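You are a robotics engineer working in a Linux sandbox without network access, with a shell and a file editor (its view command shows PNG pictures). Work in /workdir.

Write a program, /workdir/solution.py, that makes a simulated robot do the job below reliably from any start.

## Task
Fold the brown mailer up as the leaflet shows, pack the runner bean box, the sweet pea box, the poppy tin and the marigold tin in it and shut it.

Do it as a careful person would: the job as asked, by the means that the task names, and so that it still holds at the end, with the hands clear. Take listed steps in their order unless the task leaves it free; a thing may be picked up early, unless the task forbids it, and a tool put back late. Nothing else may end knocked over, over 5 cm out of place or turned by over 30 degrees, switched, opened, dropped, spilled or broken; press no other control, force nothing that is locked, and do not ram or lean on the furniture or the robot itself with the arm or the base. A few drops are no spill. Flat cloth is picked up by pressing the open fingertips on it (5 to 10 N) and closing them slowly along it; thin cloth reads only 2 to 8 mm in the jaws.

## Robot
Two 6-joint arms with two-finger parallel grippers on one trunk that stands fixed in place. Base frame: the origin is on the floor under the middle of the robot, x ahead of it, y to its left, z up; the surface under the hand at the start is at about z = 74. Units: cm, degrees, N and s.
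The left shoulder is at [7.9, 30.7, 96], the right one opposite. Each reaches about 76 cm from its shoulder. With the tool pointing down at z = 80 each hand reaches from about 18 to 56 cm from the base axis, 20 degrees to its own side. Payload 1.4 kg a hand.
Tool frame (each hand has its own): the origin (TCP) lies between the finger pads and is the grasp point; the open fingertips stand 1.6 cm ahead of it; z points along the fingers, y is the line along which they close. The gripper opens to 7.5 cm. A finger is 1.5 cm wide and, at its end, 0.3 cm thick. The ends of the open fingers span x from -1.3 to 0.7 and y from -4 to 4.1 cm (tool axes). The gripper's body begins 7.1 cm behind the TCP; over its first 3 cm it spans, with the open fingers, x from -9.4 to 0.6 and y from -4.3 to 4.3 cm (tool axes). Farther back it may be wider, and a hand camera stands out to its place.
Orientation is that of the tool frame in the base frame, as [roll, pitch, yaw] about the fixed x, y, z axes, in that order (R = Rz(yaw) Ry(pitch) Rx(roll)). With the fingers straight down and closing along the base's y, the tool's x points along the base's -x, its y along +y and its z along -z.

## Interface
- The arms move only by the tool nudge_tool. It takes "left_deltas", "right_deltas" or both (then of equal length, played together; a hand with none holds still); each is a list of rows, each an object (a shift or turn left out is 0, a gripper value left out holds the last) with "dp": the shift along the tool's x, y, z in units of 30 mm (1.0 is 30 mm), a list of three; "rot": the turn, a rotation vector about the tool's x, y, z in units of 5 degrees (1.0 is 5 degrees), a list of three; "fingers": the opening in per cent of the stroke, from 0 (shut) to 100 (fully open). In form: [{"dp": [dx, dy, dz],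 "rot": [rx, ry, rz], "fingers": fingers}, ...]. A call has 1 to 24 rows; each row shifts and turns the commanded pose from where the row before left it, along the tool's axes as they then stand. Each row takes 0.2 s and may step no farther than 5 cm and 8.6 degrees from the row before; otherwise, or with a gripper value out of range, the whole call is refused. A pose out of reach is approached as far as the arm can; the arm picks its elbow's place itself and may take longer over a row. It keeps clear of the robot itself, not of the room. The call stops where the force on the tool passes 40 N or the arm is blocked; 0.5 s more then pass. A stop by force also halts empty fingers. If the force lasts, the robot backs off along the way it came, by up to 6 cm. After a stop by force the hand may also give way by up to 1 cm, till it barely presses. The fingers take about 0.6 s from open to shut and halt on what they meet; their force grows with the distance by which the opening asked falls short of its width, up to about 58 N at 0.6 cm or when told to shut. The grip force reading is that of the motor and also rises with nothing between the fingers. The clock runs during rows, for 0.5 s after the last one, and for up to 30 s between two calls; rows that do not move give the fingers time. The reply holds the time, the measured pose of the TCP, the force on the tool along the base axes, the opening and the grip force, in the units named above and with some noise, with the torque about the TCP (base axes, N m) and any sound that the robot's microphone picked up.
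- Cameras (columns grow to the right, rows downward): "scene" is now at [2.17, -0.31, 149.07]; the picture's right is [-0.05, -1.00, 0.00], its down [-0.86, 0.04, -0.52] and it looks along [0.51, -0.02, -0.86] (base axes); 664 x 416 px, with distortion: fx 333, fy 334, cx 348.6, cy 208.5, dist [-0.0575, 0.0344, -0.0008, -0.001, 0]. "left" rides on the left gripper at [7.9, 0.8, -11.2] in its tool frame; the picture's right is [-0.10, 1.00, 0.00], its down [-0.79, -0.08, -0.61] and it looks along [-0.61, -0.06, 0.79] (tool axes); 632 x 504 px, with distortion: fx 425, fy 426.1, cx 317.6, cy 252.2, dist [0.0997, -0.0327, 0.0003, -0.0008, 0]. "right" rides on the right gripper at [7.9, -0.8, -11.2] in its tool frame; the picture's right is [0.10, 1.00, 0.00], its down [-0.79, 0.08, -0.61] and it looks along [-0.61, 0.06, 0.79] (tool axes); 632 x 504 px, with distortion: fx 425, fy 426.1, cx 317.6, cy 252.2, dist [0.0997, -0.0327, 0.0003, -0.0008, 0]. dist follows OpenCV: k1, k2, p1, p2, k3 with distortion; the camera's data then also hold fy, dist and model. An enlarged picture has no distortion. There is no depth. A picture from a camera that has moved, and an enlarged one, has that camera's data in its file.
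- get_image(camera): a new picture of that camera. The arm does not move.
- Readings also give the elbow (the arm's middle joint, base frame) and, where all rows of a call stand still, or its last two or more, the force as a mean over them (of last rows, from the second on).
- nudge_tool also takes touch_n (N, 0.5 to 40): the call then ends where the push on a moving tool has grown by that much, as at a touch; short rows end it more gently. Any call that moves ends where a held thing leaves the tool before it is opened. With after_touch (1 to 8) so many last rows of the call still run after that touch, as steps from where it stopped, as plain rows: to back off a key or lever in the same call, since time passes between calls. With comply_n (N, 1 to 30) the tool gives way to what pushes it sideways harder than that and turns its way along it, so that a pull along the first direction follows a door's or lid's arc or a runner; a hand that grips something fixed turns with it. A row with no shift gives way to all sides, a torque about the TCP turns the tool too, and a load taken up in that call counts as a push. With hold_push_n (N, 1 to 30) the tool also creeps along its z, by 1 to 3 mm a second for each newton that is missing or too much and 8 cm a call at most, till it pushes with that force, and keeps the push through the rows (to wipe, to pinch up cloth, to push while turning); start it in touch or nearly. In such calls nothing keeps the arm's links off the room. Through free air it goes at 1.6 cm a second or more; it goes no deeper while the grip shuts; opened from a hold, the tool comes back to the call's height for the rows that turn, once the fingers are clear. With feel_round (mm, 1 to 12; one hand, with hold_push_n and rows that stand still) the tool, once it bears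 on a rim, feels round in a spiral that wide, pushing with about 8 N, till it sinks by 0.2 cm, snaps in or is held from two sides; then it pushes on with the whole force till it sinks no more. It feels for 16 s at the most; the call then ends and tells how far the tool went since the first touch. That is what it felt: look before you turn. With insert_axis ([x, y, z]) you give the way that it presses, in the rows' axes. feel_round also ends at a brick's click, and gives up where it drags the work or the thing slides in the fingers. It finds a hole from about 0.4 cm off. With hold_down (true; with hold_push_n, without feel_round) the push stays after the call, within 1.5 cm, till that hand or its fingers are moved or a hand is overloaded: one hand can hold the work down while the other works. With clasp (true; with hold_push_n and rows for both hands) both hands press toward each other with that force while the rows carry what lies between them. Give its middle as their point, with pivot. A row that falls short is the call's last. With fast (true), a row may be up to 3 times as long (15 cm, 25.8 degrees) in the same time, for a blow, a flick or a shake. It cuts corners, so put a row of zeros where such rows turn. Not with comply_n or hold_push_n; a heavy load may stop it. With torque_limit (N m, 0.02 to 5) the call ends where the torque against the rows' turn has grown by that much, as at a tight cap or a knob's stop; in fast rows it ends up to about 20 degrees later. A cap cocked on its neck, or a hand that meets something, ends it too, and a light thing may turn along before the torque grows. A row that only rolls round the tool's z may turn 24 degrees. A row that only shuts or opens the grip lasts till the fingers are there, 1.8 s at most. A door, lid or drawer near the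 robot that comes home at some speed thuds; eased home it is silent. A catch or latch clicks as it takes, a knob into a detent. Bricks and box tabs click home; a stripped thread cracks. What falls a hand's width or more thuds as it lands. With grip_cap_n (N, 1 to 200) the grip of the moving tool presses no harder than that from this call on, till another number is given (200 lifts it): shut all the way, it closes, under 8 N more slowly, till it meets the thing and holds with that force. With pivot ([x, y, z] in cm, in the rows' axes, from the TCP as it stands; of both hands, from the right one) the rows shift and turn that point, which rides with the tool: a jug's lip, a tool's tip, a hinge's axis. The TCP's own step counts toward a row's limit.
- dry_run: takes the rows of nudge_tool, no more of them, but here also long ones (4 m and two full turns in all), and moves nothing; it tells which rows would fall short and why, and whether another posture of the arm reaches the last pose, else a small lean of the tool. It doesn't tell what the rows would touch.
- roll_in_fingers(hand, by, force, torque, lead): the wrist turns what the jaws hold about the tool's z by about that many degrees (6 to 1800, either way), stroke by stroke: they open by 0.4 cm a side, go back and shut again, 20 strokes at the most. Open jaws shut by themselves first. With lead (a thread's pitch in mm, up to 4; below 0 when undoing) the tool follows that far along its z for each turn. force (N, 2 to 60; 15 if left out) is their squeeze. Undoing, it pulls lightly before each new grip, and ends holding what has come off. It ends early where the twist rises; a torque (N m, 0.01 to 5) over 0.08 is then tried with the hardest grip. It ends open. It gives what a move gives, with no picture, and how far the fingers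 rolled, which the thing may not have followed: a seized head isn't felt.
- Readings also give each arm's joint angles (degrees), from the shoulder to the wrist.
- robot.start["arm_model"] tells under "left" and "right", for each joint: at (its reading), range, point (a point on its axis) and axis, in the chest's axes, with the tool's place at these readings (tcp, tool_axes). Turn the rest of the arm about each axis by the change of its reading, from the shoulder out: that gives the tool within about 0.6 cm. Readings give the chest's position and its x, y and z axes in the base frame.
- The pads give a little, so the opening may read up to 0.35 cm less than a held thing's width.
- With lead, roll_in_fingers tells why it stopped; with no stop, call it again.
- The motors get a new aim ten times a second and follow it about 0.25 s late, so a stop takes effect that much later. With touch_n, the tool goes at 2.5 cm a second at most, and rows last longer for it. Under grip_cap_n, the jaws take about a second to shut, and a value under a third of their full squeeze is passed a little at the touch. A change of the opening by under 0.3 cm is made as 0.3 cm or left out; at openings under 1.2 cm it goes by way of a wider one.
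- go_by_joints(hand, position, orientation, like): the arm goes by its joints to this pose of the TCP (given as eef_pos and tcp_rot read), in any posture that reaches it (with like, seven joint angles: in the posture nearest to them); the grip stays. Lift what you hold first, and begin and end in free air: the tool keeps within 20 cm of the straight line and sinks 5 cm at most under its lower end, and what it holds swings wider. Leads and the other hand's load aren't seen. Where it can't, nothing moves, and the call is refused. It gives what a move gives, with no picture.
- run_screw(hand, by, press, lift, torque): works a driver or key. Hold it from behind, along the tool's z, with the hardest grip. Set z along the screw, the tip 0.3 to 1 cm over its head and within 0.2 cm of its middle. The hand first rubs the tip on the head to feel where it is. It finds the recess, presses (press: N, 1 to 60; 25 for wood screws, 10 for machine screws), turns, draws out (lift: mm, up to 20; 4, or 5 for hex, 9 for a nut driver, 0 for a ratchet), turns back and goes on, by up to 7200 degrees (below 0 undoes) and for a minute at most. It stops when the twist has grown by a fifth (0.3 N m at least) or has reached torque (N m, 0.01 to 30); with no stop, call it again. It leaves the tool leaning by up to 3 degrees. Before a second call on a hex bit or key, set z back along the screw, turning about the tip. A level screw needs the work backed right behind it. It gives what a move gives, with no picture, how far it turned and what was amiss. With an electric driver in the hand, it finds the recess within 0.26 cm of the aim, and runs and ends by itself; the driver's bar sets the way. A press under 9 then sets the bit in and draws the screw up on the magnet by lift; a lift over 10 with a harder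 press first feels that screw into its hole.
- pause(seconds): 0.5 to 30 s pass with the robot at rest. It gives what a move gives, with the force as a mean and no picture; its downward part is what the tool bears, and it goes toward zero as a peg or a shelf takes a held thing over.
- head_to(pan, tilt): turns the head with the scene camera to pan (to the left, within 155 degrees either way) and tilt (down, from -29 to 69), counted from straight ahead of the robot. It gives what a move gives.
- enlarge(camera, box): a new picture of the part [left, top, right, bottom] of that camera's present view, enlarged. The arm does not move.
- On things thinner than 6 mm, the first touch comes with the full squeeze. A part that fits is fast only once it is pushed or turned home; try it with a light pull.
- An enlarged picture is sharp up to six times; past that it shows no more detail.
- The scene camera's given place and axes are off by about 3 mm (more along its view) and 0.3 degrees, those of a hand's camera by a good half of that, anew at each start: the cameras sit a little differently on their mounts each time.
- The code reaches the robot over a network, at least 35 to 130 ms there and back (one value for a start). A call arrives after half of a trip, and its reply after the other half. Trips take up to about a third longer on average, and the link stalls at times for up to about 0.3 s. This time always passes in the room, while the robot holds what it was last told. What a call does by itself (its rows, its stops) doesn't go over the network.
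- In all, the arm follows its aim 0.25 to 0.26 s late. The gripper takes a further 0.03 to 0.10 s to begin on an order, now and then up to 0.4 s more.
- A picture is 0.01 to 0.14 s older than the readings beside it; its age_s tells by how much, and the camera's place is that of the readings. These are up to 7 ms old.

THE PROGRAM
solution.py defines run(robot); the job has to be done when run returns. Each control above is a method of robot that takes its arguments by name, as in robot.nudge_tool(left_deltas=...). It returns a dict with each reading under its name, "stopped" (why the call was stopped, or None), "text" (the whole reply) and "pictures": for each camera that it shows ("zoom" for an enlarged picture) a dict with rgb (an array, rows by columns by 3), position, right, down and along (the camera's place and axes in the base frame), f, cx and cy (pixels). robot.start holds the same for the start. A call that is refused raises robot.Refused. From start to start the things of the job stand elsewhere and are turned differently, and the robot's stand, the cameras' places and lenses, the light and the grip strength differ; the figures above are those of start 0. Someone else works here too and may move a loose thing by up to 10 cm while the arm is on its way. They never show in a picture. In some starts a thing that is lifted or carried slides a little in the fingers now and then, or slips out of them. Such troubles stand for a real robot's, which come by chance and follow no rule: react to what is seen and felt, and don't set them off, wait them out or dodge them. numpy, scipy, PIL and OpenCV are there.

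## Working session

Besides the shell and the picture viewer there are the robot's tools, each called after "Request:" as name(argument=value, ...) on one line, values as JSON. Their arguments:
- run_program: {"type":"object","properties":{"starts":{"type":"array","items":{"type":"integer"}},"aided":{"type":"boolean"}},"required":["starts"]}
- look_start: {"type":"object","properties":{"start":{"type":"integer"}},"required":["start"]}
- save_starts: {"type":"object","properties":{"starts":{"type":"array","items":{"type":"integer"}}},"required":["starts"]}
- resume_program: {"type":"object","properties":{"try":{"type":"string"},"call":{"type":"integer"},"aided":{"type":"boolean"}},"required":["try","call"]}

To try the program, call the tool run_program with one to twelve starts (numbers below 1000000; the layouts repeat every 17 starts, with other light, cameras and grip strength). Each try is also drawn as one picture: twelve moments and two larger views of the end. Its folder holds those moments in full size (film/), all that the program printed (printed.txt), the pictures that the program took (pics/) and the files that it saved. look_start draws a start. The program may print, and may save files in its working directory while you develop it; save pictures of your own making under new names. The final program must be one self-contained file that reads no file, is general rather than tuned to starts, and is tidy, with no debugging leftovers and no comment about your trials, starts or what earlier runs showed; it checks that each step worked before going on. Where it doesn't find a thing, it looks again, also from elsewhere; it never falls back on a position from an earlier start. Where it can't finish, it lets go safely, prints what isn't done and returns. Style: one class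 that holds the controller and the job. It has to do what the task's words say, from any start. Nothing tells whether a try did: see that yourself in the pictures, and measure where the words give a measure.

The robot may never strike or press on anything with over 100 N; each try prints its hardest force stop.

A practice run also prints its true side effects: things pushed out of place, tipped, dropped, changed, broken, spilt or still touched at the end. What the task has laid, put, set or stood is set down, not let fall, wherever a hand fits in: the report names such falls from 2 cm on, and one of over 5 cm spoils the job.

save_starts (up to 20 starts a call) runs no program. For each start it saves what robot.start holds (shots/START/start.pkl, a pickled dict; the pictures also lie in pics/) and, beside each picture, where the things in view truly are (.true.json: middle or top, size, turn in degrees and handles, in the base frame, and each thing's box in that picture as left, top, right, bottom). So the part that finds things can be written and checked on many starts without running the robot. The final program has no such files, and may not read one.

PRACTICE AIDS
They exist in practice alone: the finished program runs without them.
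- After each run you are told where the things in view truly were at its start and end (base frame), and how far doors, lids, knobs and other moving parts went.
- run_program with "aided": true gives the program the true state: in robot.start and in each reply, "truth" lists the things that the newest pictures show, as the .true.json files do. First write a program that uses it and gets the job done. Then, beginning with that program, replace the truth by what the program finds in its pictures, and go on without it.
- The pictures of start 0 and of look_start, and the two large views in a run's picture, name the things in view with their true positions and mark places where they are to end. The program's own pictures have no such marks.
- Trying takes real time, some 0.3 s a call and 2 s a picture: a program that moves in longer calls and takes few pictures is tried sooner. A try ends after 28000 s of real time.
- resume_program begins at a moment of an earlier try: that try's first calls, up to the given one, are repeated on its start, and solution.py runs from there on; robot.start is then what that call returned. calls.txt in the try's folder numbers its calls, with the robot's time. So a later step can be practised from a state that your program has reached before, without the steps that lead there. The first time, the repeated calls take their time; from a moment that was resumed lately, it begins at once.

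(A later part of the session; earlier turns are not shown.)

Request:
run_program(starts=[302,303,1011,1012,1021,1022,1084,1047,1054,1052], aided=true)

```text
start 302: the program ran to its end; ended at 985 s after 395 calls; force stops 0; side effects: none; picture: runs/119_start302/film.png
truly, at the start (base frame, cm): brown mailer middle [27.0, 11.5, 74.1], turned -123.0 degrees; runner bean box middle [42.6, 44.3, 75.0], turned -136.0 degrees; brown mailer inside top [27.3, 11.3, 74.3], turned -123.0 degrees; sweet pea box middle [31.2, 42.4, 74.9], turned -174.0 degrees; poppy tin middle [41.3, -24.1, 74.8], turned -62.0 degrees; marigold tin middle [23.2, -31.4, 74.8], turned -159.0 degrees; brown mailer right back ear middle [27.4, -3.3, 74.1], turned to 0.0 degrees (shut 90.0, open 0.0); brown mailer left outer wall middle [34.1, 22.4, 74.1], turned to -0.0 degrees (shut 90.0, open 0.0); brown mailer left wall top middle [35.8, 25.1, 74.1], turned to 0.0 degrees (shut 90.0, open 0.0); brown mailer left front ear middle [26.6, 26.4, 74.1], turned to -0.0 degrees (shut 90.0, open 0.0); brown mailer left inner wall middle [37.6, 27.8, 74.1], turned to 0.0 degrees (shut 90.0, open 0.0); brown mailer right outer wall middle [19.9, 0.6, 74.1], turned to -0.0 degrees (shut 90.0, open 0.0); brown mailer right lid wing middle [35.2, -7.1, 74.1], turned to 0.0 degrees (shut 90.0, open 0.0); brown mailer right wall top middle [18.1, -2.1, 74.1], turned to 0.0 degrees (shut 90.0, open 0.0); brown mailer right inner wall middle [16.4, -4.8, 74.1], turned to 0.0 degrees (shut 90.0, open 0.0); brown mailer left back ear middle [40.7, 17.2, 74.1], turned to 0.0 degrees (shut 90.0, open 0.0)
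truly, at the end (base frame, cm): sweet pea box middle [39.6, 1.2, 75.2], turned 169.0 degrees; brown mailer left wall top middle [39.8, 14.0, 80.0], turned to 82.4 degrees (shut 90.0, open 0.0); brown mailer left outer wall middle [39.8, 14.3, 77.1], turned to 89.6 degrees (shut 90.0, open 0.0); brown mailer left inner wall middle [39.8, 13.6, 77.2], turned to 96.8 degrees (shut 90.0, open 0.0); brown mailer left lid wing middle [39.8, 12.8, 77.6], turned to 99.0 degrees (shut 90.0, open 0.0)
truly, parts that move: brown mailer right back ear turns from 90 (shut) to 0 (open) degrees: 0 at the start, -24.8 to 150.2 on the way, 89.5 at the end; brown mailer left outer wall turns from 90 (shut) to 0 (open) degrees: -0 at the start, -0 to 90.6 on the way, 89.6 at the end; brown mailer left wall top turns from 90 (shut) to 0 (open) degrees: 0 at the start, 0 to 99.1 on the way, 82.4 at the end; brown mailer left front ear turns from 90 (shut) to 0 (open) degrees: -0 at the start, -10.3 to 161.3 on the way, 89.5 at the end; brown mailer left inner wall turns from 90 (shut) to 0 (open) degrees: 0 at the start, 0 to 110 on the way, 96.8 at the end; brown mailer right outer wall turns from 90 (shut) to 0 (open) degrees: -0 at the start, -0 to 90.4 on the way, 89.6 at the end; brown mailer right lid wing turns from 90 (shut) to 0 (open) degrees: 0 at the start, 0 to 165.8 on the way, 99.2 at the end; brown mailer right wall top turns from 90 (shut) to 0 (open) degrees: 0 at the start, -0.1 to 95.4 on the way, 82.8 at the end

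start 303: the program ran to its end; ended at 981 s after 402 calls; force stops 0; side effects: none; picture: runs/119_start303/film.png
truly, at the start (base frame, cm): brown mailer middle [41.6, -19.6, 74.1], turned 13.0 degrees; runner bean box middle [59.2, 8.7, 75.0], turned -46.0 degrees; brown mailer inside top [41.5, -19.2, 74.3], turned 13.0 degrees; sweet pea box middle [47.4, 26.3, 74.9], turned 68.0 degrees; poppy tin middle [43.5, -49.5, 74.8], turned 111.0 degrees; marigold tin middle [37.0, -38.8, 74.8], turned -14.0 degrees; brown mailer left front ear middle [31.5, -30.5, 74.1], turned to -0.0 degrees (shut 90.0, open 0.0); brown mailer left outer wall middle [28.9, -22.5, 74.1], turned to -0.0 degrees (shut 90.0, open 0.0); brown mailer left wall top middle [25.8, -23.2, 74.1], turned to -0.0 degrees (shut 90.0, open 0.0); brown mailer left inner wall middle [22.7, -23.9, 74.1], turned to -0.0 degrees (shut 90.0, open 0.0); brown mailer left back ear middle [27.8, -14.1, 74.1], turned to 0.0 degrees (shut 90.0, open 0.0); brown mailer front wall middle [43.5, -27.9, 74.1], turned to 0.0 degrees (shut 90.0, open 0.0); brown mailer back wall middle [39.7, -11.3, 74.1], turned to -0.0 degrees (shut 90.0, open 0.0); brown mailer left lid wing middle [27.1, -5.4, 74.1], turned to 0.0 degrees (shut 90.0, open 0.0); brown mailer lid middle [37.9, -3.1, 74.1], turned to -0.0 degrees (shut 90.0, open 0.0); brown mailer right front ear middle [55.4, -25.2, 74.1], turned to -0.0 degrees (shut 90.0, open 0.0)
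truly, at the end (base frame, cm): brown mailer middle [41.5, -3.7, 74.1], turned -89.0 degrees; sweet pea box middle [41.7, -6.6, 75.2], turned -1.0 degrees; brown mailer right wall top middle [41.7, -13.5, 80.0], turned to 83.2 degrees (shut 90.0, open 0.0); drain plate middle [39.0, 76.5, 74.9], turned -90.0 degrees; brown mailer right outer wall middle [41.7, -13.8, 77.1], turned to 89.6 degrees (shut 90.0, open 0.0); brown mailer right inner wall middle [41.7, -13.1, 77.2], turned to 96.0 degrees (shut 90.0, open 0.0)
truly, parts that move: brown mailer left front ear turns from 90 (shut) to 0 (open) degrees: -0 at the start, -17.4 to 172 on the way, 89.5 at the end; brown mailer left outer wall turns from 90 (shut) to 0 (open) degrees: -0 at the start, -0 to 90.5 on the way, 89.5 at the end; brown mailer left wall top turns from 90 (shut) to 0 (open) degrees: -0 at the start, -0 to 99 on the way, 83.3 at the end; brown mailer left inner wall turns from 90 (shut) to 0 (open) degrees: -0 at the start, -0 to 107.8 on the way, 95.9 at the end; brown mailer left back ear turns from 90 (shut) to 0 (open) degrees: 0 at the start, -19.6 to 153.7 on the way, 89.5 at the end; brown mailer front wall turns from 90 (shut) to 0 (open) degrees: 0 at the start, 0 to 144.1 on the way, 89.3 at the end; brown mailer back wall turns from 90 (shut) to 0 (open) degrees: -0 at the start, -0 to 144.7 on the way, 91.1 at the end; brown mailer left lid wing turns from 90 (shut) to 0 (open) degrees: 0 at the start, -0.4 to 166.6 on the way, 99.8 at the end

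start 1011: the program ran to its end; ended at 900 s after 367 calls; force stops 0; side effects: none; picture: runs/119_start1011/film.png
truly, at the start (base frame, cm): brown mailer middle [39.4, -6.9, 74.1], turned -82.0 degrees; runner bean box middle [50.6, 17.7, 75.0], turned -42.0 degrees; brown mailer inside top [39.8, -6.8, 74.3], turned -82.0 degrees; sweet pea box middle [30.8, 37.5, 74.9], turned 104.0 degrees; poppy tin middle [44.0, -43.9, 74.8], turned 118.0 degrees; marigold tin middle [60.8, -43.6, 74.8], turned -31.0 degrees; brown mailer right front ear middle [32.7, -20.1, 74.1], turned to -0.0 degrees (shut 90.0, open 0.0); brown mailer front wall middle [31.0, -8.0, 74.1], turned to 0.0 degrees (shut 90.0, open 0.0); brown mailer left front ear middle [29.4, 4.1, 74.1], turned to -0.0 degrees (shut 90.0, open 0.0); brown mailer right outer wall middle [41.2, -19.7, 74.1], turned to -0.0 degrees (shut 90.0, open 0.0); brown mailer right wall top middle [41.6, -22.9, 74.1], turned to 0.0 degrees (shut 90.0, open 0.0); brown mailer left wall top middle [37.2, 9.2, 74.1], turned to 0.0 degrees (shut 90.0, open 0.0); brown mailer left inner wall middle [36.8, 12.4, 74.1], turned to 0.0 degrees (shut 90.0, open 0.0); brown mailer left outer wall middle [37.7, 6.0, 74.1], turned to -0.0 degrees (shut 90.0, open 0.0); brown mailer right inner wall middle [42.0, -26.1, 74.1], turned to 0.0 degrees (shut 90.0, open 0.0); brown mailer right back ear middle [49.4, -17.8, 74.1], turned to 0.0 degrees (shut 90.0, open 0.0)
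truly, at the end (base frame, cm): sweet pea box middle [40.2, -4.3, 75.2], turned -1.0 degrees; brown mailer right wall top middle [40.0, -11.0, 80.0], turned to 82.5 degrees (shut 90.0, open 0.0); brown mailer right outer wall middle [40.0, -11.3, 77.1], turned to 89.6 degrees (shut 90.0, open 0.0); brown mailer left wall top middle [40.1, 8.6, 80.0], turned to 82.3 degrees (shut 90.0, open 0.0); brown mailer right inner wall middle [40.0, -10.6, 77.2], turned to 96.7 degrees (shut 90.0, open 0.0); drain plate middle [39.0, 81.5, 74.9], turned -90.0 degrees; brown mailer left outer wall middle [40.1, 8.9, 77.1], turned to 89.6 degrees (shut 90.0, open 0.0)
truly, parts that move: brown mailer right front ear turns from 90 (shut) to 0 (open) degrees: -0 at the start, -16.4 to 163 on the way, 89.5 at the end; brown mailer front wall turns from 90 (shut) to 0 (open) degrees: 0 at the start, -0.1 to 143.7 on the way, 89.2 at the end; brown mailer left front ear turns from 90 (shut) to 0 (open) degrees: -0 at the start, -14.6 to 172 on the way, 89.6 at the end; brown mailer right outer wall turns from 90 (shut) to 0 (open) degrees: -0 at the start, -0 to 90.7 on the way, 89.6 at the end; brown mailer right wall top turns from 90 (shut) to 0 (open) degrees: 0 at the start, -3.2 to 98.1 on the way, 82.5 at the end; brown mailer left wall top turns from 90 (shut) to 0 (open) degrees: 0 at the start, 0 to 98.8 on the way, 82.3 at the end; brown mailer left inner wall turns from 90 (shut) to 0 (open) degrees: 0 at the start, 0 to 103.8 on the way, 97 at the end; brown mailer left outer wall turns from 90 (shut) to 0 (open) degrees: -0 at the start, -0 to 90.4 on the way, 89.6 at the end

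start 1012: the program ran to its end; ended at 1047 s after 422 calls; force stops 0; side effects: none; picture: runs/119_start1012/film.png
truly, at the start (base frame, cm): brown mailer middle [31.3, -0.2, 74.1], turned -99.0 degrees; runner bean box middle [32.8, 36.5, 75.0], turned 43.0 degrees; brown mailer inside top [31.7, -0.3, 74.3], turned -99.0 degrees; sweet pea box middle [48.8, 18.0, 74.9], turned -130.0 degrees; poppy tin middle [40.0, -32.6, 74.8], turned -169.0 degrees; marigold tin middle [39.7, -22.1, 74.8], turned -69.0 degrees; brown mailer left inner wall middle [34.5, 18.9, 74.1], turned to 0.0 degrees (shut 90.0, open 0.0); brown mailer left wall top middle [34.0, 15.8, 74.1], turned to 0.0 degrees (shut 90.0, open 0.0); brown mailer left outer wall middle [33.4, 12.6, 74.1], turned to -0.0 degrees (shut 90.0, open 0.0); brown mailer left back ear middle [41.6, 10.4, 74.1], turned to 0.0 degrees (shut 90.0, open 0.0); brown mailer left front ear middle [25.0, 13.2, 74.1], turned to -0.0 degrees (shut 90.0, open 0.0); brown mailer right outer wall middle [29.1, -13.1, 74.1], turned to -0.0 degrees (shut 90.0, open 0.0); brown mailer right wall top middle [28.6, -16.3, 74.1], turned to 0.0 degrees (shut 90.0, open 0.0); brown mailer right inner wall middle [28.1, -19.4, 74.1], turned to 0.0 degrees (shut 90.0, open 0.0); brown mailer right back ear middle [37.6, -13.7, 74.1], turned to 0.0 degrees (shut 90.0, open 0.0); brown mailer right front ear middle [21.0, -10.9, 74.1], turned to -0.0 degrees (shut 90.0, open 0.0)
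truly, at the end (base frame, cm): sweet pea box middle [41.7, -4.6, 75.2], turned -178.0 degrees; brown mailer right wall top middle [42.1, -11.2, 80.0], turned to 83.2 degrees (shut 90.0, open 0.0); brown mailer right outer wall middle [42.1, -11.6, 77.1], turned to 89.6 degrees (shut 90.0, open 0.0); drain plate middle [34.0, 81.5, 74.9], turned -90.0 degrees; brown mailer right inner wall middle [42.1, -10.9, 77.2], turned to 96.1 degrees (shut 90.0, open 0.0); brown mailer left wall top middle [41.1, 8.3, 80.0], turned to 81.1 degrees (shut 90.0, open 0.0); brown mailer left outer wall middle [41.1, 8.6, 77.1], turned to 89.6 degrees (shut 90.0, open 0.0)
truly, parts that move: brown mailer left inner wall turns from 90 (shut) to 0 (open) degrees: 0 at the start, 0 to 102.1 on the way, 98.1 at the end; brown mailer left wall top turns from 90 (shut) to 0 (open) degrees: 0 at the start, 0 to 99.1 on the way, 81.1 at the end; brown mailer left outer wall turns from 90 (shut) to 0 (open) degrees: -0 at the start, -0 to 90.5 on the way, 89.6 at the end; brown mailer left back ear turns from 90 (shut) to 0 (open) degrees: 0 at the start, -10.2 to 156.2 on the way, 89.5 at the end; brown mailer left front ear turns from 90 (shut) to 0 (open) degrees: -0 at the start, -20.3 to 159.9 on the way, 89.5 at the end; brown mailer right outer wall turns from 90 (shut) to 0 (open) degrees: -0 at the start, -0 to 90.8 on the way, 89.6 at the end; brown mailer right wall top turns from 90 (shut) to 0 (open) degrees: 0 at the start, -3.5 to 98.6 on the way, 83.2 at the end; brown mailer right inner wall turns from 90 (shut) to 0 (open) degrees: 0 at the start, -1.5 to 111.2 on the way, 96.1 at the end

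start 1021: the program ran to its end; ended at 968 s after 390 calls; force stops 0; side effects: none; picture: runs/119_start1021/film.png
truly, at the start (base frame, cm): brown mailer middle [47.0, 2.0, 74.1], turned 14.0 degrees; runner bean box middle [57.6, 47.5, 75.0], turned 133.0 degrees; brown mailer inside top [46.9, 2.4, 74.3], turned 14.0 degrees; sweet pea box middle [44.0, 52.1, 74.9], turned -102.0 degrees; poppy tin middle [45.6, -21.2, 74.8], turned 118.0 degrees; marigold tin middle [64.3, -13.4, 74.8], turned -31.0 degrees; brown mailer tuck flap middle [41.1, 26.3, 74.1], turned to -0.0 degrees (shut 90.0, open 0.0); brown mailer left front ear middle [37.1, -9.0, 74.1], turned to -0.0 degrees (shut 90.0, open 0.0)
truly, at the end (base frame, cm): sweet pea box middle [39.8, 3.8, 75.2], turned 179.0 degrees; brown mailer left wall top middle [38.8, 16.6, 80.0], turned to 83.7 degrees (shut 90.0, open 0.0); brown mailer left outer wall middle [38.8, 17.0, 77.1], turned to 89.6 degrees (shut 90.0, open 0.0); brown mailer left inner wall middle [38.8, 16.2, 77.2], turned to 95.6 degrees (shut 90.0, open 0.0); brown mailer front wall middle [33.3, 6.8, 77.0], turned to 89.5 degrees (shut 90.0, open 0.0); brown mailer lid middle [39.0, 6.9, 79.7], turned to 91.5 degrees (shut 90.0, open 0.0)
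truly, parts that move: brown mailer tuck flap turns from 90 (shut) to 0 (open) degrees: -0 at the start, -0 to 132.9 on the way, 88 at the end; brown mailer left front ear turns from 90 (shut) to 0 (open) degrees: -0 at the start, -23.7 to 172 on the way, 89.5 at the end; brown mailer left lid wing turns from 90 (shut) to 0 (open) degrees: 0 at the start, 0 to 165.3 on the way, 96.8 at the end; brown mailer lid turns from 90 (shut) to 0 (open) degrees: -0 at the start, -7.5 to 91.5 on the way, 91.5 at the end; brown mailer right lid wing turns from 90 (shut) to 0 (open) degrees: 0 at the start, 0 to 165.9 on the way, 96.8 at the end; brown mailer back wall turns from 90 (shut) to 0 (open) degrees: -0 at the start, -0 to 143.2 on the way, 90.9 at the end; brown mailer left back ear turns from 90 (shut) to 0 (open) degrees: 0 at the start, -15 to 154.1 on the way, 89.5 at the end; brown mailer right back ear turns from 90 (shut) to 0 (open) degrees: 0 at the start, -0.8 to 158.3 on the way, 89.5 at the end

start 1022: the program ran to its end; ended at 919 s after 390 calls; force stops 0; side effects: none; picture: runs/119_start1022/film.png
truly, at the start (base frame, cm): brown mailer middle [32.7, -10.1, 74.1], turned -87.0 degrees; runner bean box middle [51.4, 31.8, 75.0], turned -116.0 degrees; brown mailer inside top [33.1, -10.1, 74.3], turned -87.0 degrees; sweet pea box middle [47.2, 10.4, 74.9], turned 110.0 degrees; poppy tin middle [40.0, -43.3, 74.8], turned 119.0 degrees; marigold tin middle [48.1, -28.1, 74.8], turned 106.0 degrees; brown mailer right wall top middle [33.5, -26.3, 74.1], turned to 0.0 degrees (shut 90.0, open 0.0); brown mailer right outer wall middle [33.4, -23.1, 74.1], turned to -0.0 degrees (shut 90.0, open 0.0); brown mailer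 right inner wall middle [33.7, -29.5, 74.1], turned to 0.0 degrees (shut 90.0, open 0.0); brown mailer right back ear middle [41.7, -21.9, 74.1], turned to 0.0 degrees (shut 90.0, open 0.0); brown mailer right front ear middle [24.9, -22.8, 74.1], turned to -0.0 degrees (shut 90.0, open 0.0); brown mailer back wall middle [41.2, -9.7, 74.1], turned to -0.0 degrees (shut 90.0, open 0.0); brown mailer right lid wing middle [50.3, -20.3, 74.1], turned to 0.0 degrees (shut 90.0, open 0.0); brown mailer front wall middle [24.2, -10.6, 74.1], turned to 0.0 degrees (shut 90.0, open 0.0); brown mailer lid middle [49.6, -9.2, 74.1], turned to -0.0 degrees (shut 90.0, open 0.0); brown mailer left outer wall middle [32.0, 2.9, 74.1], turned to -0.0 degrees (shut 90.0, open 0.0)
truly, at the end (base frame, cm): sweet pea box middle [41.6, -7.0, 75.2], turned 178.0 degrees; drain plate middle [34.0, 76.5, 74.9], turned -90.0 degrees; brown mailer right wall top middle [41.6, -13.9, 80.0], turned to 82.0 degrees (shut 90.0, open 0.0); brown mailer right outer wall middle [41.6, -14.2, 77.1], turned to 89.6 degrees (shut 90.0, open 0.0); brown mailer right inner wall middle [41.6, -13.5, 77.2], turned to 97.3 degrees (shut 90.0, open 0.0)
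truly, parts that move: brown mailer right wall top turns from 90 (shut) to 0 (open) degrees: 0 at the start, 0 to 98.5 on the way, 82 at the end; brown mailer right outer wall turns from 90 (shut) to 0 (open) degrees: -0 at the start, -0 to 90.8 on the way, 89.6 at the end; brown mailer right inner wall turns from 90 (shut) to 0 (open) degrees: 0 at the start, 0 to 111.1 on the way, 97.3 at the end; brown mailer right back ear turns from 90 (shut) to 0 (open) degrees: 0 at the start, -8.9 to 156.1 on the way, 89.5 at the end; brown mailer right front ear turns from 90 (shut) to 0 (open) degrees: -0 at the start, -12.1 to 161.8 on the way, 89.5 at the end; brown mailer back wall turns from 90 (shut) to 0 (open) degrees: -0 at the start, -0 to 145.2 on the way, 91.2 at the end; brown mailer right lid wing turns from 90 (shut) to 0 (open) degrees: 0 at the start, 0 to 165.2 on the way, 98.8 at the end; brown mailer front wall turns from 90 (shut) to 0 (open) degrees: 0 at the start, 0 to 142.7 on the way, 89.2 at the end

start 1084: the program ran to its end; ended at 916 s after 381 calls; force stops 0; side effects: none; picture: runs/119_start1084/film.png
truly, at the start (base frame, cm): brown mailer middle [27.0, 11.5, 74.1], turned -123.0 degrees; runner bean box middle [42.6, 44.3, 75.0], turned -136.0 degrees; brown mailer inside top [27.3, 11.3, 74.3], turned -123.0 degrees; sweet pea box middle [31.2, 42.4, 74.9], turned -174.0 degrees; poppy tin middle [41.3, -24.1, 74.8], turned -62.0 degrees; marigold tin middle [23.2, -31.4, 74.8], turned -159.0 degrees; brown mailer right back ear middle [27.4, -3.3, 74.1], turned to 0.0 degrees (shut 90.0, open 0.0); brown mailer right outer wall middle [19.9, 0.6, 74.1], turned to -0.0 degrees (shut 90.0, open 0.0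); brown mailer right wall top middle [18.1, -2.1, 74.1], turned to 0.0 degrees (shut 90.0, open 0.0); brown mailer right lid wing middle [35.2, -7.1, 74.1], turned to 0.0 degrees (shut 90.0, open 0.0); brown mailer right inner wall middle [16.4, -4.8, 74.1], turned to 0.0 degrees (shut 90.0, open 0.0); brown mailer back wall middle [34.2, 6.8, 74.1], turned to -0.0 degrees (shut 90.0, open 0.0); brown mailer lid middle [41.2, 2.3, 74.1], turned to -0.0 degrees (shut 90.0, open 0.0); brown mailer left front ear middle [26.6, 26.4, 74.1], turned to -0.0 degrees (shut 90.0, open 0.0); brown mailer left outer wall middle [34.1, 22.4, 74.1], turned to -0.0 degrees (shut 90.0, open 0.0); brown mailer left wall top middle [35.8, 25.1, 74.1], turned to 0.0 degrees (shut 90.0, open 0.0)
truly, at the end (base frame, cm): sweet pea box middle [39.5, 1.4, 75.2], turned 178.0 degrees; brown mailer left wall top middle [39.3, 14.3, 80.0], turned to 82.2 degrees (shut 90.0, open 0.0); brown mailer left outer wall middle [39.3, 14.7, 77.1], turned to 89.6 degrees (shut 90.0, open 0.0); brown mailer left inner wall middle [39.3, 13.9, 77.2], turned to 97.0 degrees (shut 90.0, open 0.0)
truly, parts that move: brown mailer right back ear turns from 90 (shut) to 0 (open) degrees: 0 at the start, -6.8 to 155.4 on the way, 89.5 at the end; brown mailer right outer wall turns from 90 (shut) to 0 (open) degrees: -0 at the start, -0 to 90.8 on the way, 89.6 at the end; brown mailer right wall top turns from 90 (shut) to 0 (open) degrees: 0 at the start, -0.1 to 93.2 on the way, 82.1 at the end; brown mailer right lid wing turns from 90 (shut) to 0 (open) degrees: 0 at the start, 0 to 165.6 on the way, 99.1 at the end; brown mailer right inner wall turns from 90 (shut) to 0 (open) degrees: 0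 at the start, -0.3 to 109.8 on the way, 97.2 at the end; brown mailer back wall turns from 90 (shut) to 0 (open) degrees: -0 at the start, -0 to 144.1 on the way, 91.1 at the end; brown mailer lid turns from 90 (shut) to 0 (open) degrees: -0 at the start, -6.1 to 91.3 on the way, 91.3 at the end; brown mailer left front ear turns from 90 (shut) to 0 (open) degrees: -0 at the start, -9.4 to 172 on the way, 89.6 at the end

start 1047: the program ran to its end; ended at 977 s after 391 calls; force stops 0; side effects: none; picture: runs/119_start1047/film.png
truly, at the start (base frame, cm): brown mailer middle [45.4, 3.2, 74.1], turned 100.0 degrees; runner bean box middle [41.2, 34.9, 75.0], turned 108.0 degrees; brown mailer inside top [45.0, 3.1, 74.3], turned 100.0 degrees; sweet pea box middle [55.4, 42.5, 74.9], turned -108.0 degrees; poppy tin middle [33.5, -25.6, 74.8], turned -87.0 degrees; brown mailer right lid wing middle [26.7, 11.2, 74.1], turned to 0.0 degrees (shut 90.0, open 0.0); brown mailer right back ear middle [35.0, 13.8, 74.1], turned to 0.0 degrees (shut 90.0, open 0.0); brown mailer left lid wing middle [30.5, -10.6, 74.1], turned to 0.0 degrees (shut 90.0, open 0.0); brown mailer right wall top middle [42.6, 19.2, 74.1], turned to 0.0 degrees (shut 90.0, open 0.0); brown mailer right outer wall middle [43.2, 16.0, 74.1], turned to -0.0 degrees (shut 90.0, open 0.0); brown mailer right inner wall middle [42.1, 22.3, 74.1], turned to 0.0 degrees (shut 90.0, open 0.0); brown mailer tuck flap middle [20.8, -1.0, 74.1], turned to -0.0 degrees (shut 90.0, open 0.0); brown mailer lid middle [28.7, 0.3, 74.1], turned to -0.0 degrees (shut 90.0, open 0.0); brown mailer back wall middle [36.9, 1.7, 74.1], turned to -0.0 degrees (shut 90.0, open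 0.0); brown mailer left back ear middle [39.1, -10.3, 74.1], turned to 0.0 degrees (shut 90.0, open 0.0); brown mailer right front ear middle [51.6, 16.6, 74.1], turned to -0.0 degrees (shut 90.0, open 0.0)
truly, at the end (base frame, cm): sweet pea box middle [39.5, -0.2, 75.2], turned 175.0 degrees; brown mailer left wall top middle [39.7, 12.5, 80.0], turned to 83.4 degrees (shut 90.0, open 0.0); brown mailer left outer wall middle [39.8, 12.8, 77.1], turned to 89.6 degrees (shut 90.0, open 0.0); brown mailer left inner wall middle [39.7, 12.1, 77.2], turned to 95.8 degrees (shut 90.0, open 0.0); brown mailer right wall top middle [38.7, -7.0, 80.0], turned to 82.8 degrees (shut 90.0, open 0.0)
truly, parts that move: brown mailer right lid wing turns from 90 (shut) to 0 (open) degrees: 0 at the start, 0 to 166.5 on the way, 99.7 at the end; brown mailer right back ear turns from 90 (shut) to 0 (open) degrees: 0 at the start, -15.4 to 156 on the way, 89.5 at the end; brown mailer left lid wing turns from 90 (shut) to 0 (open) degrees: 0 at the start, 0 to 165.9 on the way, 97.3 at the end; brown mailer right wall top turns from 90 (shut) to 0 (open) degrees: 0 at the start, 0 to 96.7 on the way, 82.8 at the end; brown mailer right outer wall turns from 90 (shut) to 0 (open) degrees: -0 at the start, -0 to 90.7 on the way, 89.6 at the end; brown mailer right inner wall turns from 90 (shut) to 0 (open) degrees: 0 at the start, 0 to 109.1 on the way, 96.4 at the end; brown mailer tuck flap turns from 90 (shut) to 0 (open) degrees: -0 at the start, -0 to 116.3 on the way, 88.4 at the end; brown mailer lid turns from 90 (shut) to 0 (open) degrees: -0 at the start, -7.4 to 91.2 on the way, 91.2 at the end
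Looking again: a move was cut short.

start 1054: the program ran to its end; ended at 924 s after 370 calls; force stops 0; side effects: none; picture: runs/119_start1054/film.png
truly, at the start (base frame, cm): brown mailer middle [55.4, -15.8, 74.1], turned 89.0 degrees; runner bean box middle [48.2, 15.4, 75.0], turned -145.0 degrees; brown mailer inside top [55.0, -15.8, 74.3], turned 89.0 degrees; sweet pea box middle [37.2, 35.2, 74.9], turned -101.0 degrees; poppy tin middle [38.3, -37.8, 74.8], turned -77.0 degrees; marigold tin middle [47.8, -45.8, 74.8], turned -144.0 degrees; brown mailer left lid wing middle [38.1, -26.5, 74.1], turned to 0.0 degrees (shut 90.0, open 0.0); brown mailer tuck flap middle [30.4, -15.3, 74.1], turned to -0.0 degrees (shut 90.0, open 0.0); brown mailer lid middle [38.5, -15.5, 74.1], turned to -0.0 degrees (shut 90.0, open 0.0); brown mailer left back ear middle [46.7, -27.9, 74.1], turned to 0.0 degrees (shut 90.0, open 0.0); brown mailer back wall middle [46.8, -15.6, 74.1], turned to -0.0 degrees (shut 90.0, open 0.0); brown mailer left outer wall middle [55.1, -28.8, 74.1], turned to -0.0 degrees (shut 90.0, open 0.0); brown mailer right lid wing middle [38.6, -4.4, 74.1], turned to 0.0 degrees (shut 90.0, open 0.0); brown mailer left wall top middle [55.1, -32.1, 74.1], turned to 0.0 degrees (shut 90.0, open 0.0); brown mailer left inner wall middle [55.0, -35.2, 74.1], turned to 0.0 degrees (shut 90.0, open 0.0); brown mailer right back ear middle [47.3, -3.4, 74.1], turned to 0.0 degrees (shut 90.0, open 0.0)
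truly, at the end (base frame, cm): sweet pea box middle [41.1, -4.6, 75.2], turned -180.0 degrees; brown mailer right wall top middle [40.9, -11.5, 80.0], turned to 82.6 degrees (shut 90.0, open 0.0); brown mailer right outer wall middle [40.9, -11.8, 77.1], turned to 89.6 degrees (shut 90.0, open 0.0); brown mailer right inner wall middle [40.9, -11.1, 77.2], turned to 96.7 degrees (shut 90.0, open 0.0); brown mailer left wall top middle [40.7, 8.0, 80.0], turned to 82.4 degrees (shut 90.0, open 0.0)
truly, parts that move: brown mailer left lid wing turns from 90 (shut) to 0 (open) degrees: 0 at the start, 0 to 166.1 on the way, 97.4 at the end; brown mailer tuck flap turns from 90 (shut) to 0 (open) degrees: -0 at the start, -0 to 114.1 on the way, 88 at the end; brown mailer lid turns from 90 (shut) to 0 (open) degrees: -0 at the start, -6.7 to 91.5 on the way, 91.5 at the end; brown mailer left back ear turns from 90 (shut) to 0 (open) degrees: 0 at the start, -19.3 to 154.2 on the way, 89.5 at the end; brown mailer back wall turns from 90 (shut) to 0 (open) degrees: -0 at the start, -0 to 144.6 on the way, 90.9 at the end; brown mailer left outer wall turns from 90 (shut) to 0 (open) degrees: -0 at the start, -0.1 to 90.5 on the way, 89.6 at the end; brown mailer right lid wing turns from 90 (shut) to 0 (open) degrees: 0 at the start, 0 to 165.8 on the way, 99.3 at the end; brown mailer left wall top turns from 90 (shut) to 0 (open) degrees: 0 at the start, 0 to 98.9 on the way, 82.4 at the end

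start 1052: the program ran to its end; ended at 931 s after 389 calls; force stops 0; side effects: none; picture: runs/119_start1052/film.png
truly, at the start (base frame, cm): brown mailer middle [40.2, 15.1, 74.1], turned 88.0 degrees; runner bean box middle [34.6, 54.4, 75.0], turned -53.0 degrees; brown mailer inside top [39.8, 15.2, 74.3], turned 88.0 degrees; sweet pea box middle [27.8, 43.8, 74.9], turned 92.0 degrees; poppy tin middle [30.3, -23.5, 74.8], turned -115.0 degrees; marigold tin middle [57.7, -15.3, 74.8], turned 98.0 degrees; brown mailer right back ear middle [32.2, 27.6, 74.1], turned to 0.0 degrees (shut 90.0, open 0.0); brown mailer right lid wing middle [23.5, 26.7, 74.1], turned to 0.0 degrees (shut 90.0, open 0.0); brown mailer right outer wall middle [40.6, 28.1, 74.1], turned to -0.0 degrees (shut 90.0, open 0.0); brown mailer right wall top middle [40.7, 31.4, 74.1], turned to 0.0 degrees (shut 90.0, open 0.0); brown mailer back wall middle [31.7, 15.4, 74.1], turned to -0.0 degrees (shut 90.0, open 0.0); brown mailer lid middle [23.3, 15.6, 74.1], turned to -0.0 degrees (shut 90.0, open 0.0); brown mailer right inner wall middle [40.8, 34.6, 74.1], turned to 0.0 degrees (shut 90.0, open 0.0); brown mailer right front ear middle [49.0, 27.1, 74.1], turned to -0.0 degrees (shut 90.0, open 0.0); brown mailer left lid wing middle [22.9, 4.6, 74.1], turned to 0.0 degrees (shut 90.0, open 0.0); brown mailer front wall middle [48.8, 14.9, 74.1], turned to 0.0 degrees (shut 90.0, open 0.0)
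truly, at the end (base frame, cm): sweet pea box middle [40.7, 1.0, 75.2], turned 3.0 degrees; brown mailer left wall top middle [39.9, 13.7, 80.0], turned to 83.0 degrees (shut 90.0, open 0.0); brown mailer left outer wall middle [39.9, 14.0, 77.1], turned to 89.6 degrees (shut 90.0, open 0.0); brown mailer left inner wall middle [39.9, 13.3, 77.2], turned to 96.2 degrees (shut 90.0, open 0.0)
truly, parts that move: brown mailer right back ear turns from 90 (shut) to 0 (open) degrees: 0 at the start, -1 to 157.3 on the way, 89.5 at the end; brown mailer right lid wing turns from 90 (shut) to 0 (open) degrees: 0 at the start, -0.4 to 166.5 on the way, 97.8 at the end; brown mailer right outer wall turns from 90 (shut) to 0 (open) degrees: -0 at the start, -0 to 90.7 on the way, 89.6 at the end; brown mailer right wall top turns from 90 (shut) to 0 (open) degrees: 0 at the start, 0 to 97.9 on the way, 83.1 at the end; brown mailer back wall turns from 90 (shut) to 0 (open) degrees: -0 at the start, -0 to 143 on the way, 91.3 at the end; brown mailer lid turns from 90 (shut) to 0 (open) degrees: -0 at the start, -7.1 to 91.1 on the way, 91.1 at the end; brown mailer right inner wall turns from 90 (shut) to 0 (open) degrees: 0 at the start, 0 to 109.4 on the way, 96.2 at the end; brown mailer right front ear turns from 90 (shut) to 0 (open) degrees: -0 at the start, -18.6 to 166.2 on the way, 89.5 at the end
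```

```bash
cd /workdir; for d in runs/119_start*; do echo "== $d $(grep -c . $d/log.txt) $(tail -1 $d/log.txt | cut -c1-50)"; grep -E "INTERR|!!|Trace|route|lookout|not seen|rake|draw out|dragged|clasped|set down False" $d/log.txt | grep -v "held thing left" | cut -c1-230; grep "pressed {rlw" $d/log.txt | cut -c1-70; grep " in " $d/log.txt | grep -c true; done
```

```text
== runs/119_start1011 126 [897/366] CHECKPOINT shut 119_start1011 call 366
4
== runs/119_start1012 141 [1044/421] CHECKPOINT shut 119_start1012 call 421
4
== runs/119_start1021 139 [965/389] CHECKPOINT shut 119_start1021 call 389
[58/55] not seen poppy tin 0.8423091716480657
4
== runs/119_start1022 131 [917/389] CHECKPOINT shut 119_start1022 call 389
[900/384] pressed {rlw:99 l:91 llw:98 tf:88} l(0.8 -5.6 5.1) F(-1 -3 1
4
== runs/119_start1047 136 [974/390] CHECKPOINT shut 119_start1047 call 390
[543/215] !! ['stopped in row 6 (right hand): the arm was blocked (hand on something outside); the commanded pose is now the ']
[543/215] INTERRUPTED a move was cut short
[958/385] pressed {rlw:100 llw:97 tf:88 l:91} l(0.7 -5.9 5.1) F(3 1 16
4
== runs/119_start1052 132 [928/388] CHECKPOINT shut 119_start1052 call 388
[575/246] set down False 2.34 [0. 0. 0.]
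[912/383] pressed {rlw:98 l:91 llw:99 tf:88} l(0.5 -5.3 5.1) F(1 0 16)
5
== runs/119_start1054 130 [922/369] CHECKPOINT shut 119_start1054 call 369
4
== runs/119_start1084 131 [913/380] CHECKPOINT shut 119_start1084 call 380
[896/375] pressed {rlw:99 l:91 llw:99 tf:88} l(0.5 -5.6 5.2) F(2 -0 17
4
== runs/119_start302 136 [982/394] CHECKPOINT shut 119_start302 call 394
[966/389] pressed {rlw:99 llw:99 l:91 tf:88} l(0.5 -5.6 5.2) F(0 -1 16
4
== runs/119_start303 138 [978/401] CHECKPOINT shut 119_start303 call 401
4
```

```bash
cd /workdir && python3 dev/final.py && wc -l solution.py && cmp solution.py bak/final_119.py && echo same; diff -rq src bak/src_119; ls bak | tail -20
```

```text
unused globals/methods ['run']
unused attrs set() unknown attrs set()
1957 lines; long: []
1957 solution.py
same
final_093.py
final_095.py
final_112.py
final_119.py
src_068
src_073
src_074
src_077
src_078
src_078pre
src_088
src_089
src_092
src_093
src_095
src_102
src_108
src_112
src_119
```

```bash
cd /workdir && cat runs/119_start1047/stops.txt | head -30; grep -n -B12 -A12 "blocked" runs/119_start1047/log.txt | cut -c1-220 | head -80
```

```text
call 193
time: 491.5
left_eef_pos: [39.05, 1.97, 76.8]
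left_tcp_rot: [-144.8, 22.6, -171.7]
left_ft_force: [0.6, -0.1, -1.1]
left_moment: [-0.11, -0.04, 0.02]
left_finger_gap: 0.0
left_gripper_force: 44.9
left_joint angles: [31.5, 34.7, 0.0, 125.0, -18.7, 76.1, 37.5]
left_elbow: [20.5, 21.1, 117.7]
right_eef_pos: [39.15, -3.87, 77.82]
right_tcp_rot: [175.2, 25.8, 172.3]
right_ft_force: [3.1, 1.3, 0.3]
right_moment: [-0.03, 0.07, -0.01]
right_finger_gap: 2.34
right_gripper_force: 4.5
right_joint angles: [40.2, 34.5, 0.0, 109.2, 14.8, 105.4, 43.9]
right_elbow: [18.9, -18.99, 117.69]
right joints allow a turn about the tool's z of: [70.0, -20.0]
chest position: [-0.0, 0.0, 96.01]
chest axes: [[1.0, 0.0, 0.0], [0.0, 1.0, 0.0], [0.0, 0.0, 1.0]]
head pan, tilt: [0.0, 62.0]
stopped in row 2 (right hand): the held thing left the tool; the commanded pose is now the measured one
{'left': (array([40.33,  2.67, 74.5 ]), array([ 0.39, -0.47, -0.79]), array([  0.,   0., -13.])), 'right': (array([40.71, -5.4 , 75.1 ]), array([ 0.37, -0.01, -0.93]), array([ 0.08,  2.  , -4.  ]))}
call 196
time: 496.6
left_eef_pos: [38.93, 2.14, 76.49]
left_tcp_rot: [-147.4, 23.5, -172.1]
left_ft_force: [0.5, 1.1, -0.9]
left_moment: [-0.03, -0.03, -0.04]
50-[488/191] gap 4.6 gap 4.62 grip 2 o89.4 t94.1 i39.2 f85 b85 (7.8 -0.3 2.8) Fz 2 
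51-[490/192] gap 3.2 gap 3.23 grip 1 o89.8 t96.7 i58.0 f86 b86 (8.4 -0.3 1.4) Fz 2 
52-[492/193] !! ['stopped in row 2 (right hand): the held thing left the tool; the commanded pose is now the measured one']
53-[493/194] gap 2.3 gap 2.18 grip 4 o88.9 t83.0 i83.6 f85 b85 (8.8 -0.3 1.1) Fz 5 
54-[497/196] !! ['stopped in row 4 (right hand): the held thing left the tool; the commanded pose is now the measured one']
55-[500/199] pinched gap 0.92 grip 6 o89.9 t71.1 i109.0 f85 b85 (9.8 -0.3 1.7) Fz -0 
56-[502/200]   down 9 gap 0.92 grip 7 o90.2 t74.1 i106.1 f85 b85 (10.1 -1.1 1.1) Fz 5 
57-[503/201]   down 14 gap 0.92 grip 7 o90.3 t79.6 i100.7 f85 b85 (10.2 -1.3 0.8) Fz 8 CLICKCLICK
58-[514/208] LOOK6 40.6 3.3/-91 front:88 back:86 lfe:105 lbe:90 rfe:98 rbe:100 ro:90 rt:91 ri:94 mis 0.000 | err -0.3 0.0/-0 rt:79 rfe:90
59-[528/210] pressed gap 0.00 grip 40 o89.5 t82.8 i96.5 f88 b88 (9.7 0.1 6.3) Fz 1 CLICKCLICK
60-[533/213] LOOK7 40.6 3.3/-91 front:89 back:90 lfe:106 lbe:89 mis 0.000 | err -0.3 0.1/-0 
61-[533/213] CHECKPOINT side1 119_start1047 call 213
62:[543/215] !! ['stopped in row 6 (right hand): the arm was blocked (hand on something outside); the commanded pose is now the ']
63-[543/215] INTERRUPTED a move was cut short
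64-[552/220] LOOK8 39.8 2.8/-93 front:89 back:90 lfe:105 lbe:88 mis 0.000 | err -0.2 0.2/0 
65-[562/222] pinned {lbe:88 lfe:103} r(-0.1 -2.0 -0.1) F(3 -2 24) box 0.2 -0.2 0.1/-0
66-[571/226] lift 8 lag -0.07 {lbe:88 liw:41 lfe:103 lwt:14} l(-18.0 -0.2 5.1) F(-8 0 5) box 0.2 -0.2 0.1/-0
67-[576/228] ramp {liw:16 lfe:103} l(-23.8 0.1 0.9) F(0 -0 1) box 0.2 -0.2 0.1/-0
68-[582/230] up {lbe:90 liw:30 lfe:103 low:90 lwt:12} l(-11.5 -0.3 7.1) F(-2 1 0) box 0.2 -0.2 0.1/-0
69-[584/231] over {lbe:90 liw:41 lfe:103 low:90 lwt:80} l(-9.7 -0.5 3.6) F(-1 -2 2) box 0.2 -0.2 0.1/-0
70-[585/232] gap 4.6 gap 4.62 grip 1 o90.4 t90.7 i42.5 f88 b88 (-7.7 -0.4 2.8) Fz 3 
71-[586/233] gap 3.2 gap 3.27 grip 2 o90.4 t98.6 i55.0 f88 b88 (-8.5 -0.4 1.6) Fz 3 
72-[588/234] !! ['stopped in row 2 (left hand): the held thing left the tool; the commanded pose is now the measured one']
73-[590/235] gap 2.3 gap 2.34 grip 1 o88.8 t80.7 i85.3 f88 b88 (-8.9 -0.5 0.8) Fz 2 
74-[593/237] !! ['stopped in row 4 (left hand): the held thing left the tool; the commanded pose is now the measured one']
```

```bash
cd /workdir && grep -n -A22 "^call 21[45]" runs/119_start1047/stops.txt | cut -c1-260 | head -60; sed -n 212,222p runs/119_start1047/calls.txt | cut -c1-400
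```

```text
49:call 215
50-time: 542.9
51-left_eef_pos: [25.94, 45.96, 97.01]
52-left_tcp_rot: [179.7, -0.1, 179.8]
53-left_ft_force: [0.5, 0.6, 0.1]
54-left_moment: [-0.02, -0.01, 0.01]
55-left_finger_gap: 0.0
56-left_gripper_force: 45.2
57-left_joint angles: [-33.0, 4.1, 0.0, 102.6, 73.2, 90.4, -33.2]
58-left_elbow: [9.31, 32.09, 122.3]
59-right_eef_pos: [37.67, 5.04, 78.04]
60-right_tcp_rot: [141.4, 20.6, 161.6]
61-right_ft_force: [-0.5, -0.8, 1.7]
62-right_moment: [0.03, -0.06, 0.05]
63-right_finger_gap: 0.0
64-right_gripper_force: 41.1
65-right_joint angles: [42.2, 36.1, 0.0, 120.8, -19.7, 86.1, 54.8]
66-right_elbow: [19.01, -18.2, 117.31]
67-right joints allow a turn about the tool's z of: [60.0, -180.0]
68-chest position: [-0.0, 0.0, 96.01]
69-chest axes: [[1.0, -0.0001, 0.0], [0.0001, 1.0, 0.0], [0.0, 0.0, 1.0]]
70-head pan, tilt: [0.0, 62.0]
71-stops so far: 1
212 533.4 s nudge_tool
213 533.5 s enlarge
214 540.5 s nudge_tool
215 542.9 s nudge_tool
216 545.5 s nudge_tool
217 549.8 s nudge_tool
218 550.7 s go_by_joints
219 551.6 s go_by_joints
220 551.7 s enlarge
221 560.4 s nudge_tool
222 562.3 s nudge_tool
```

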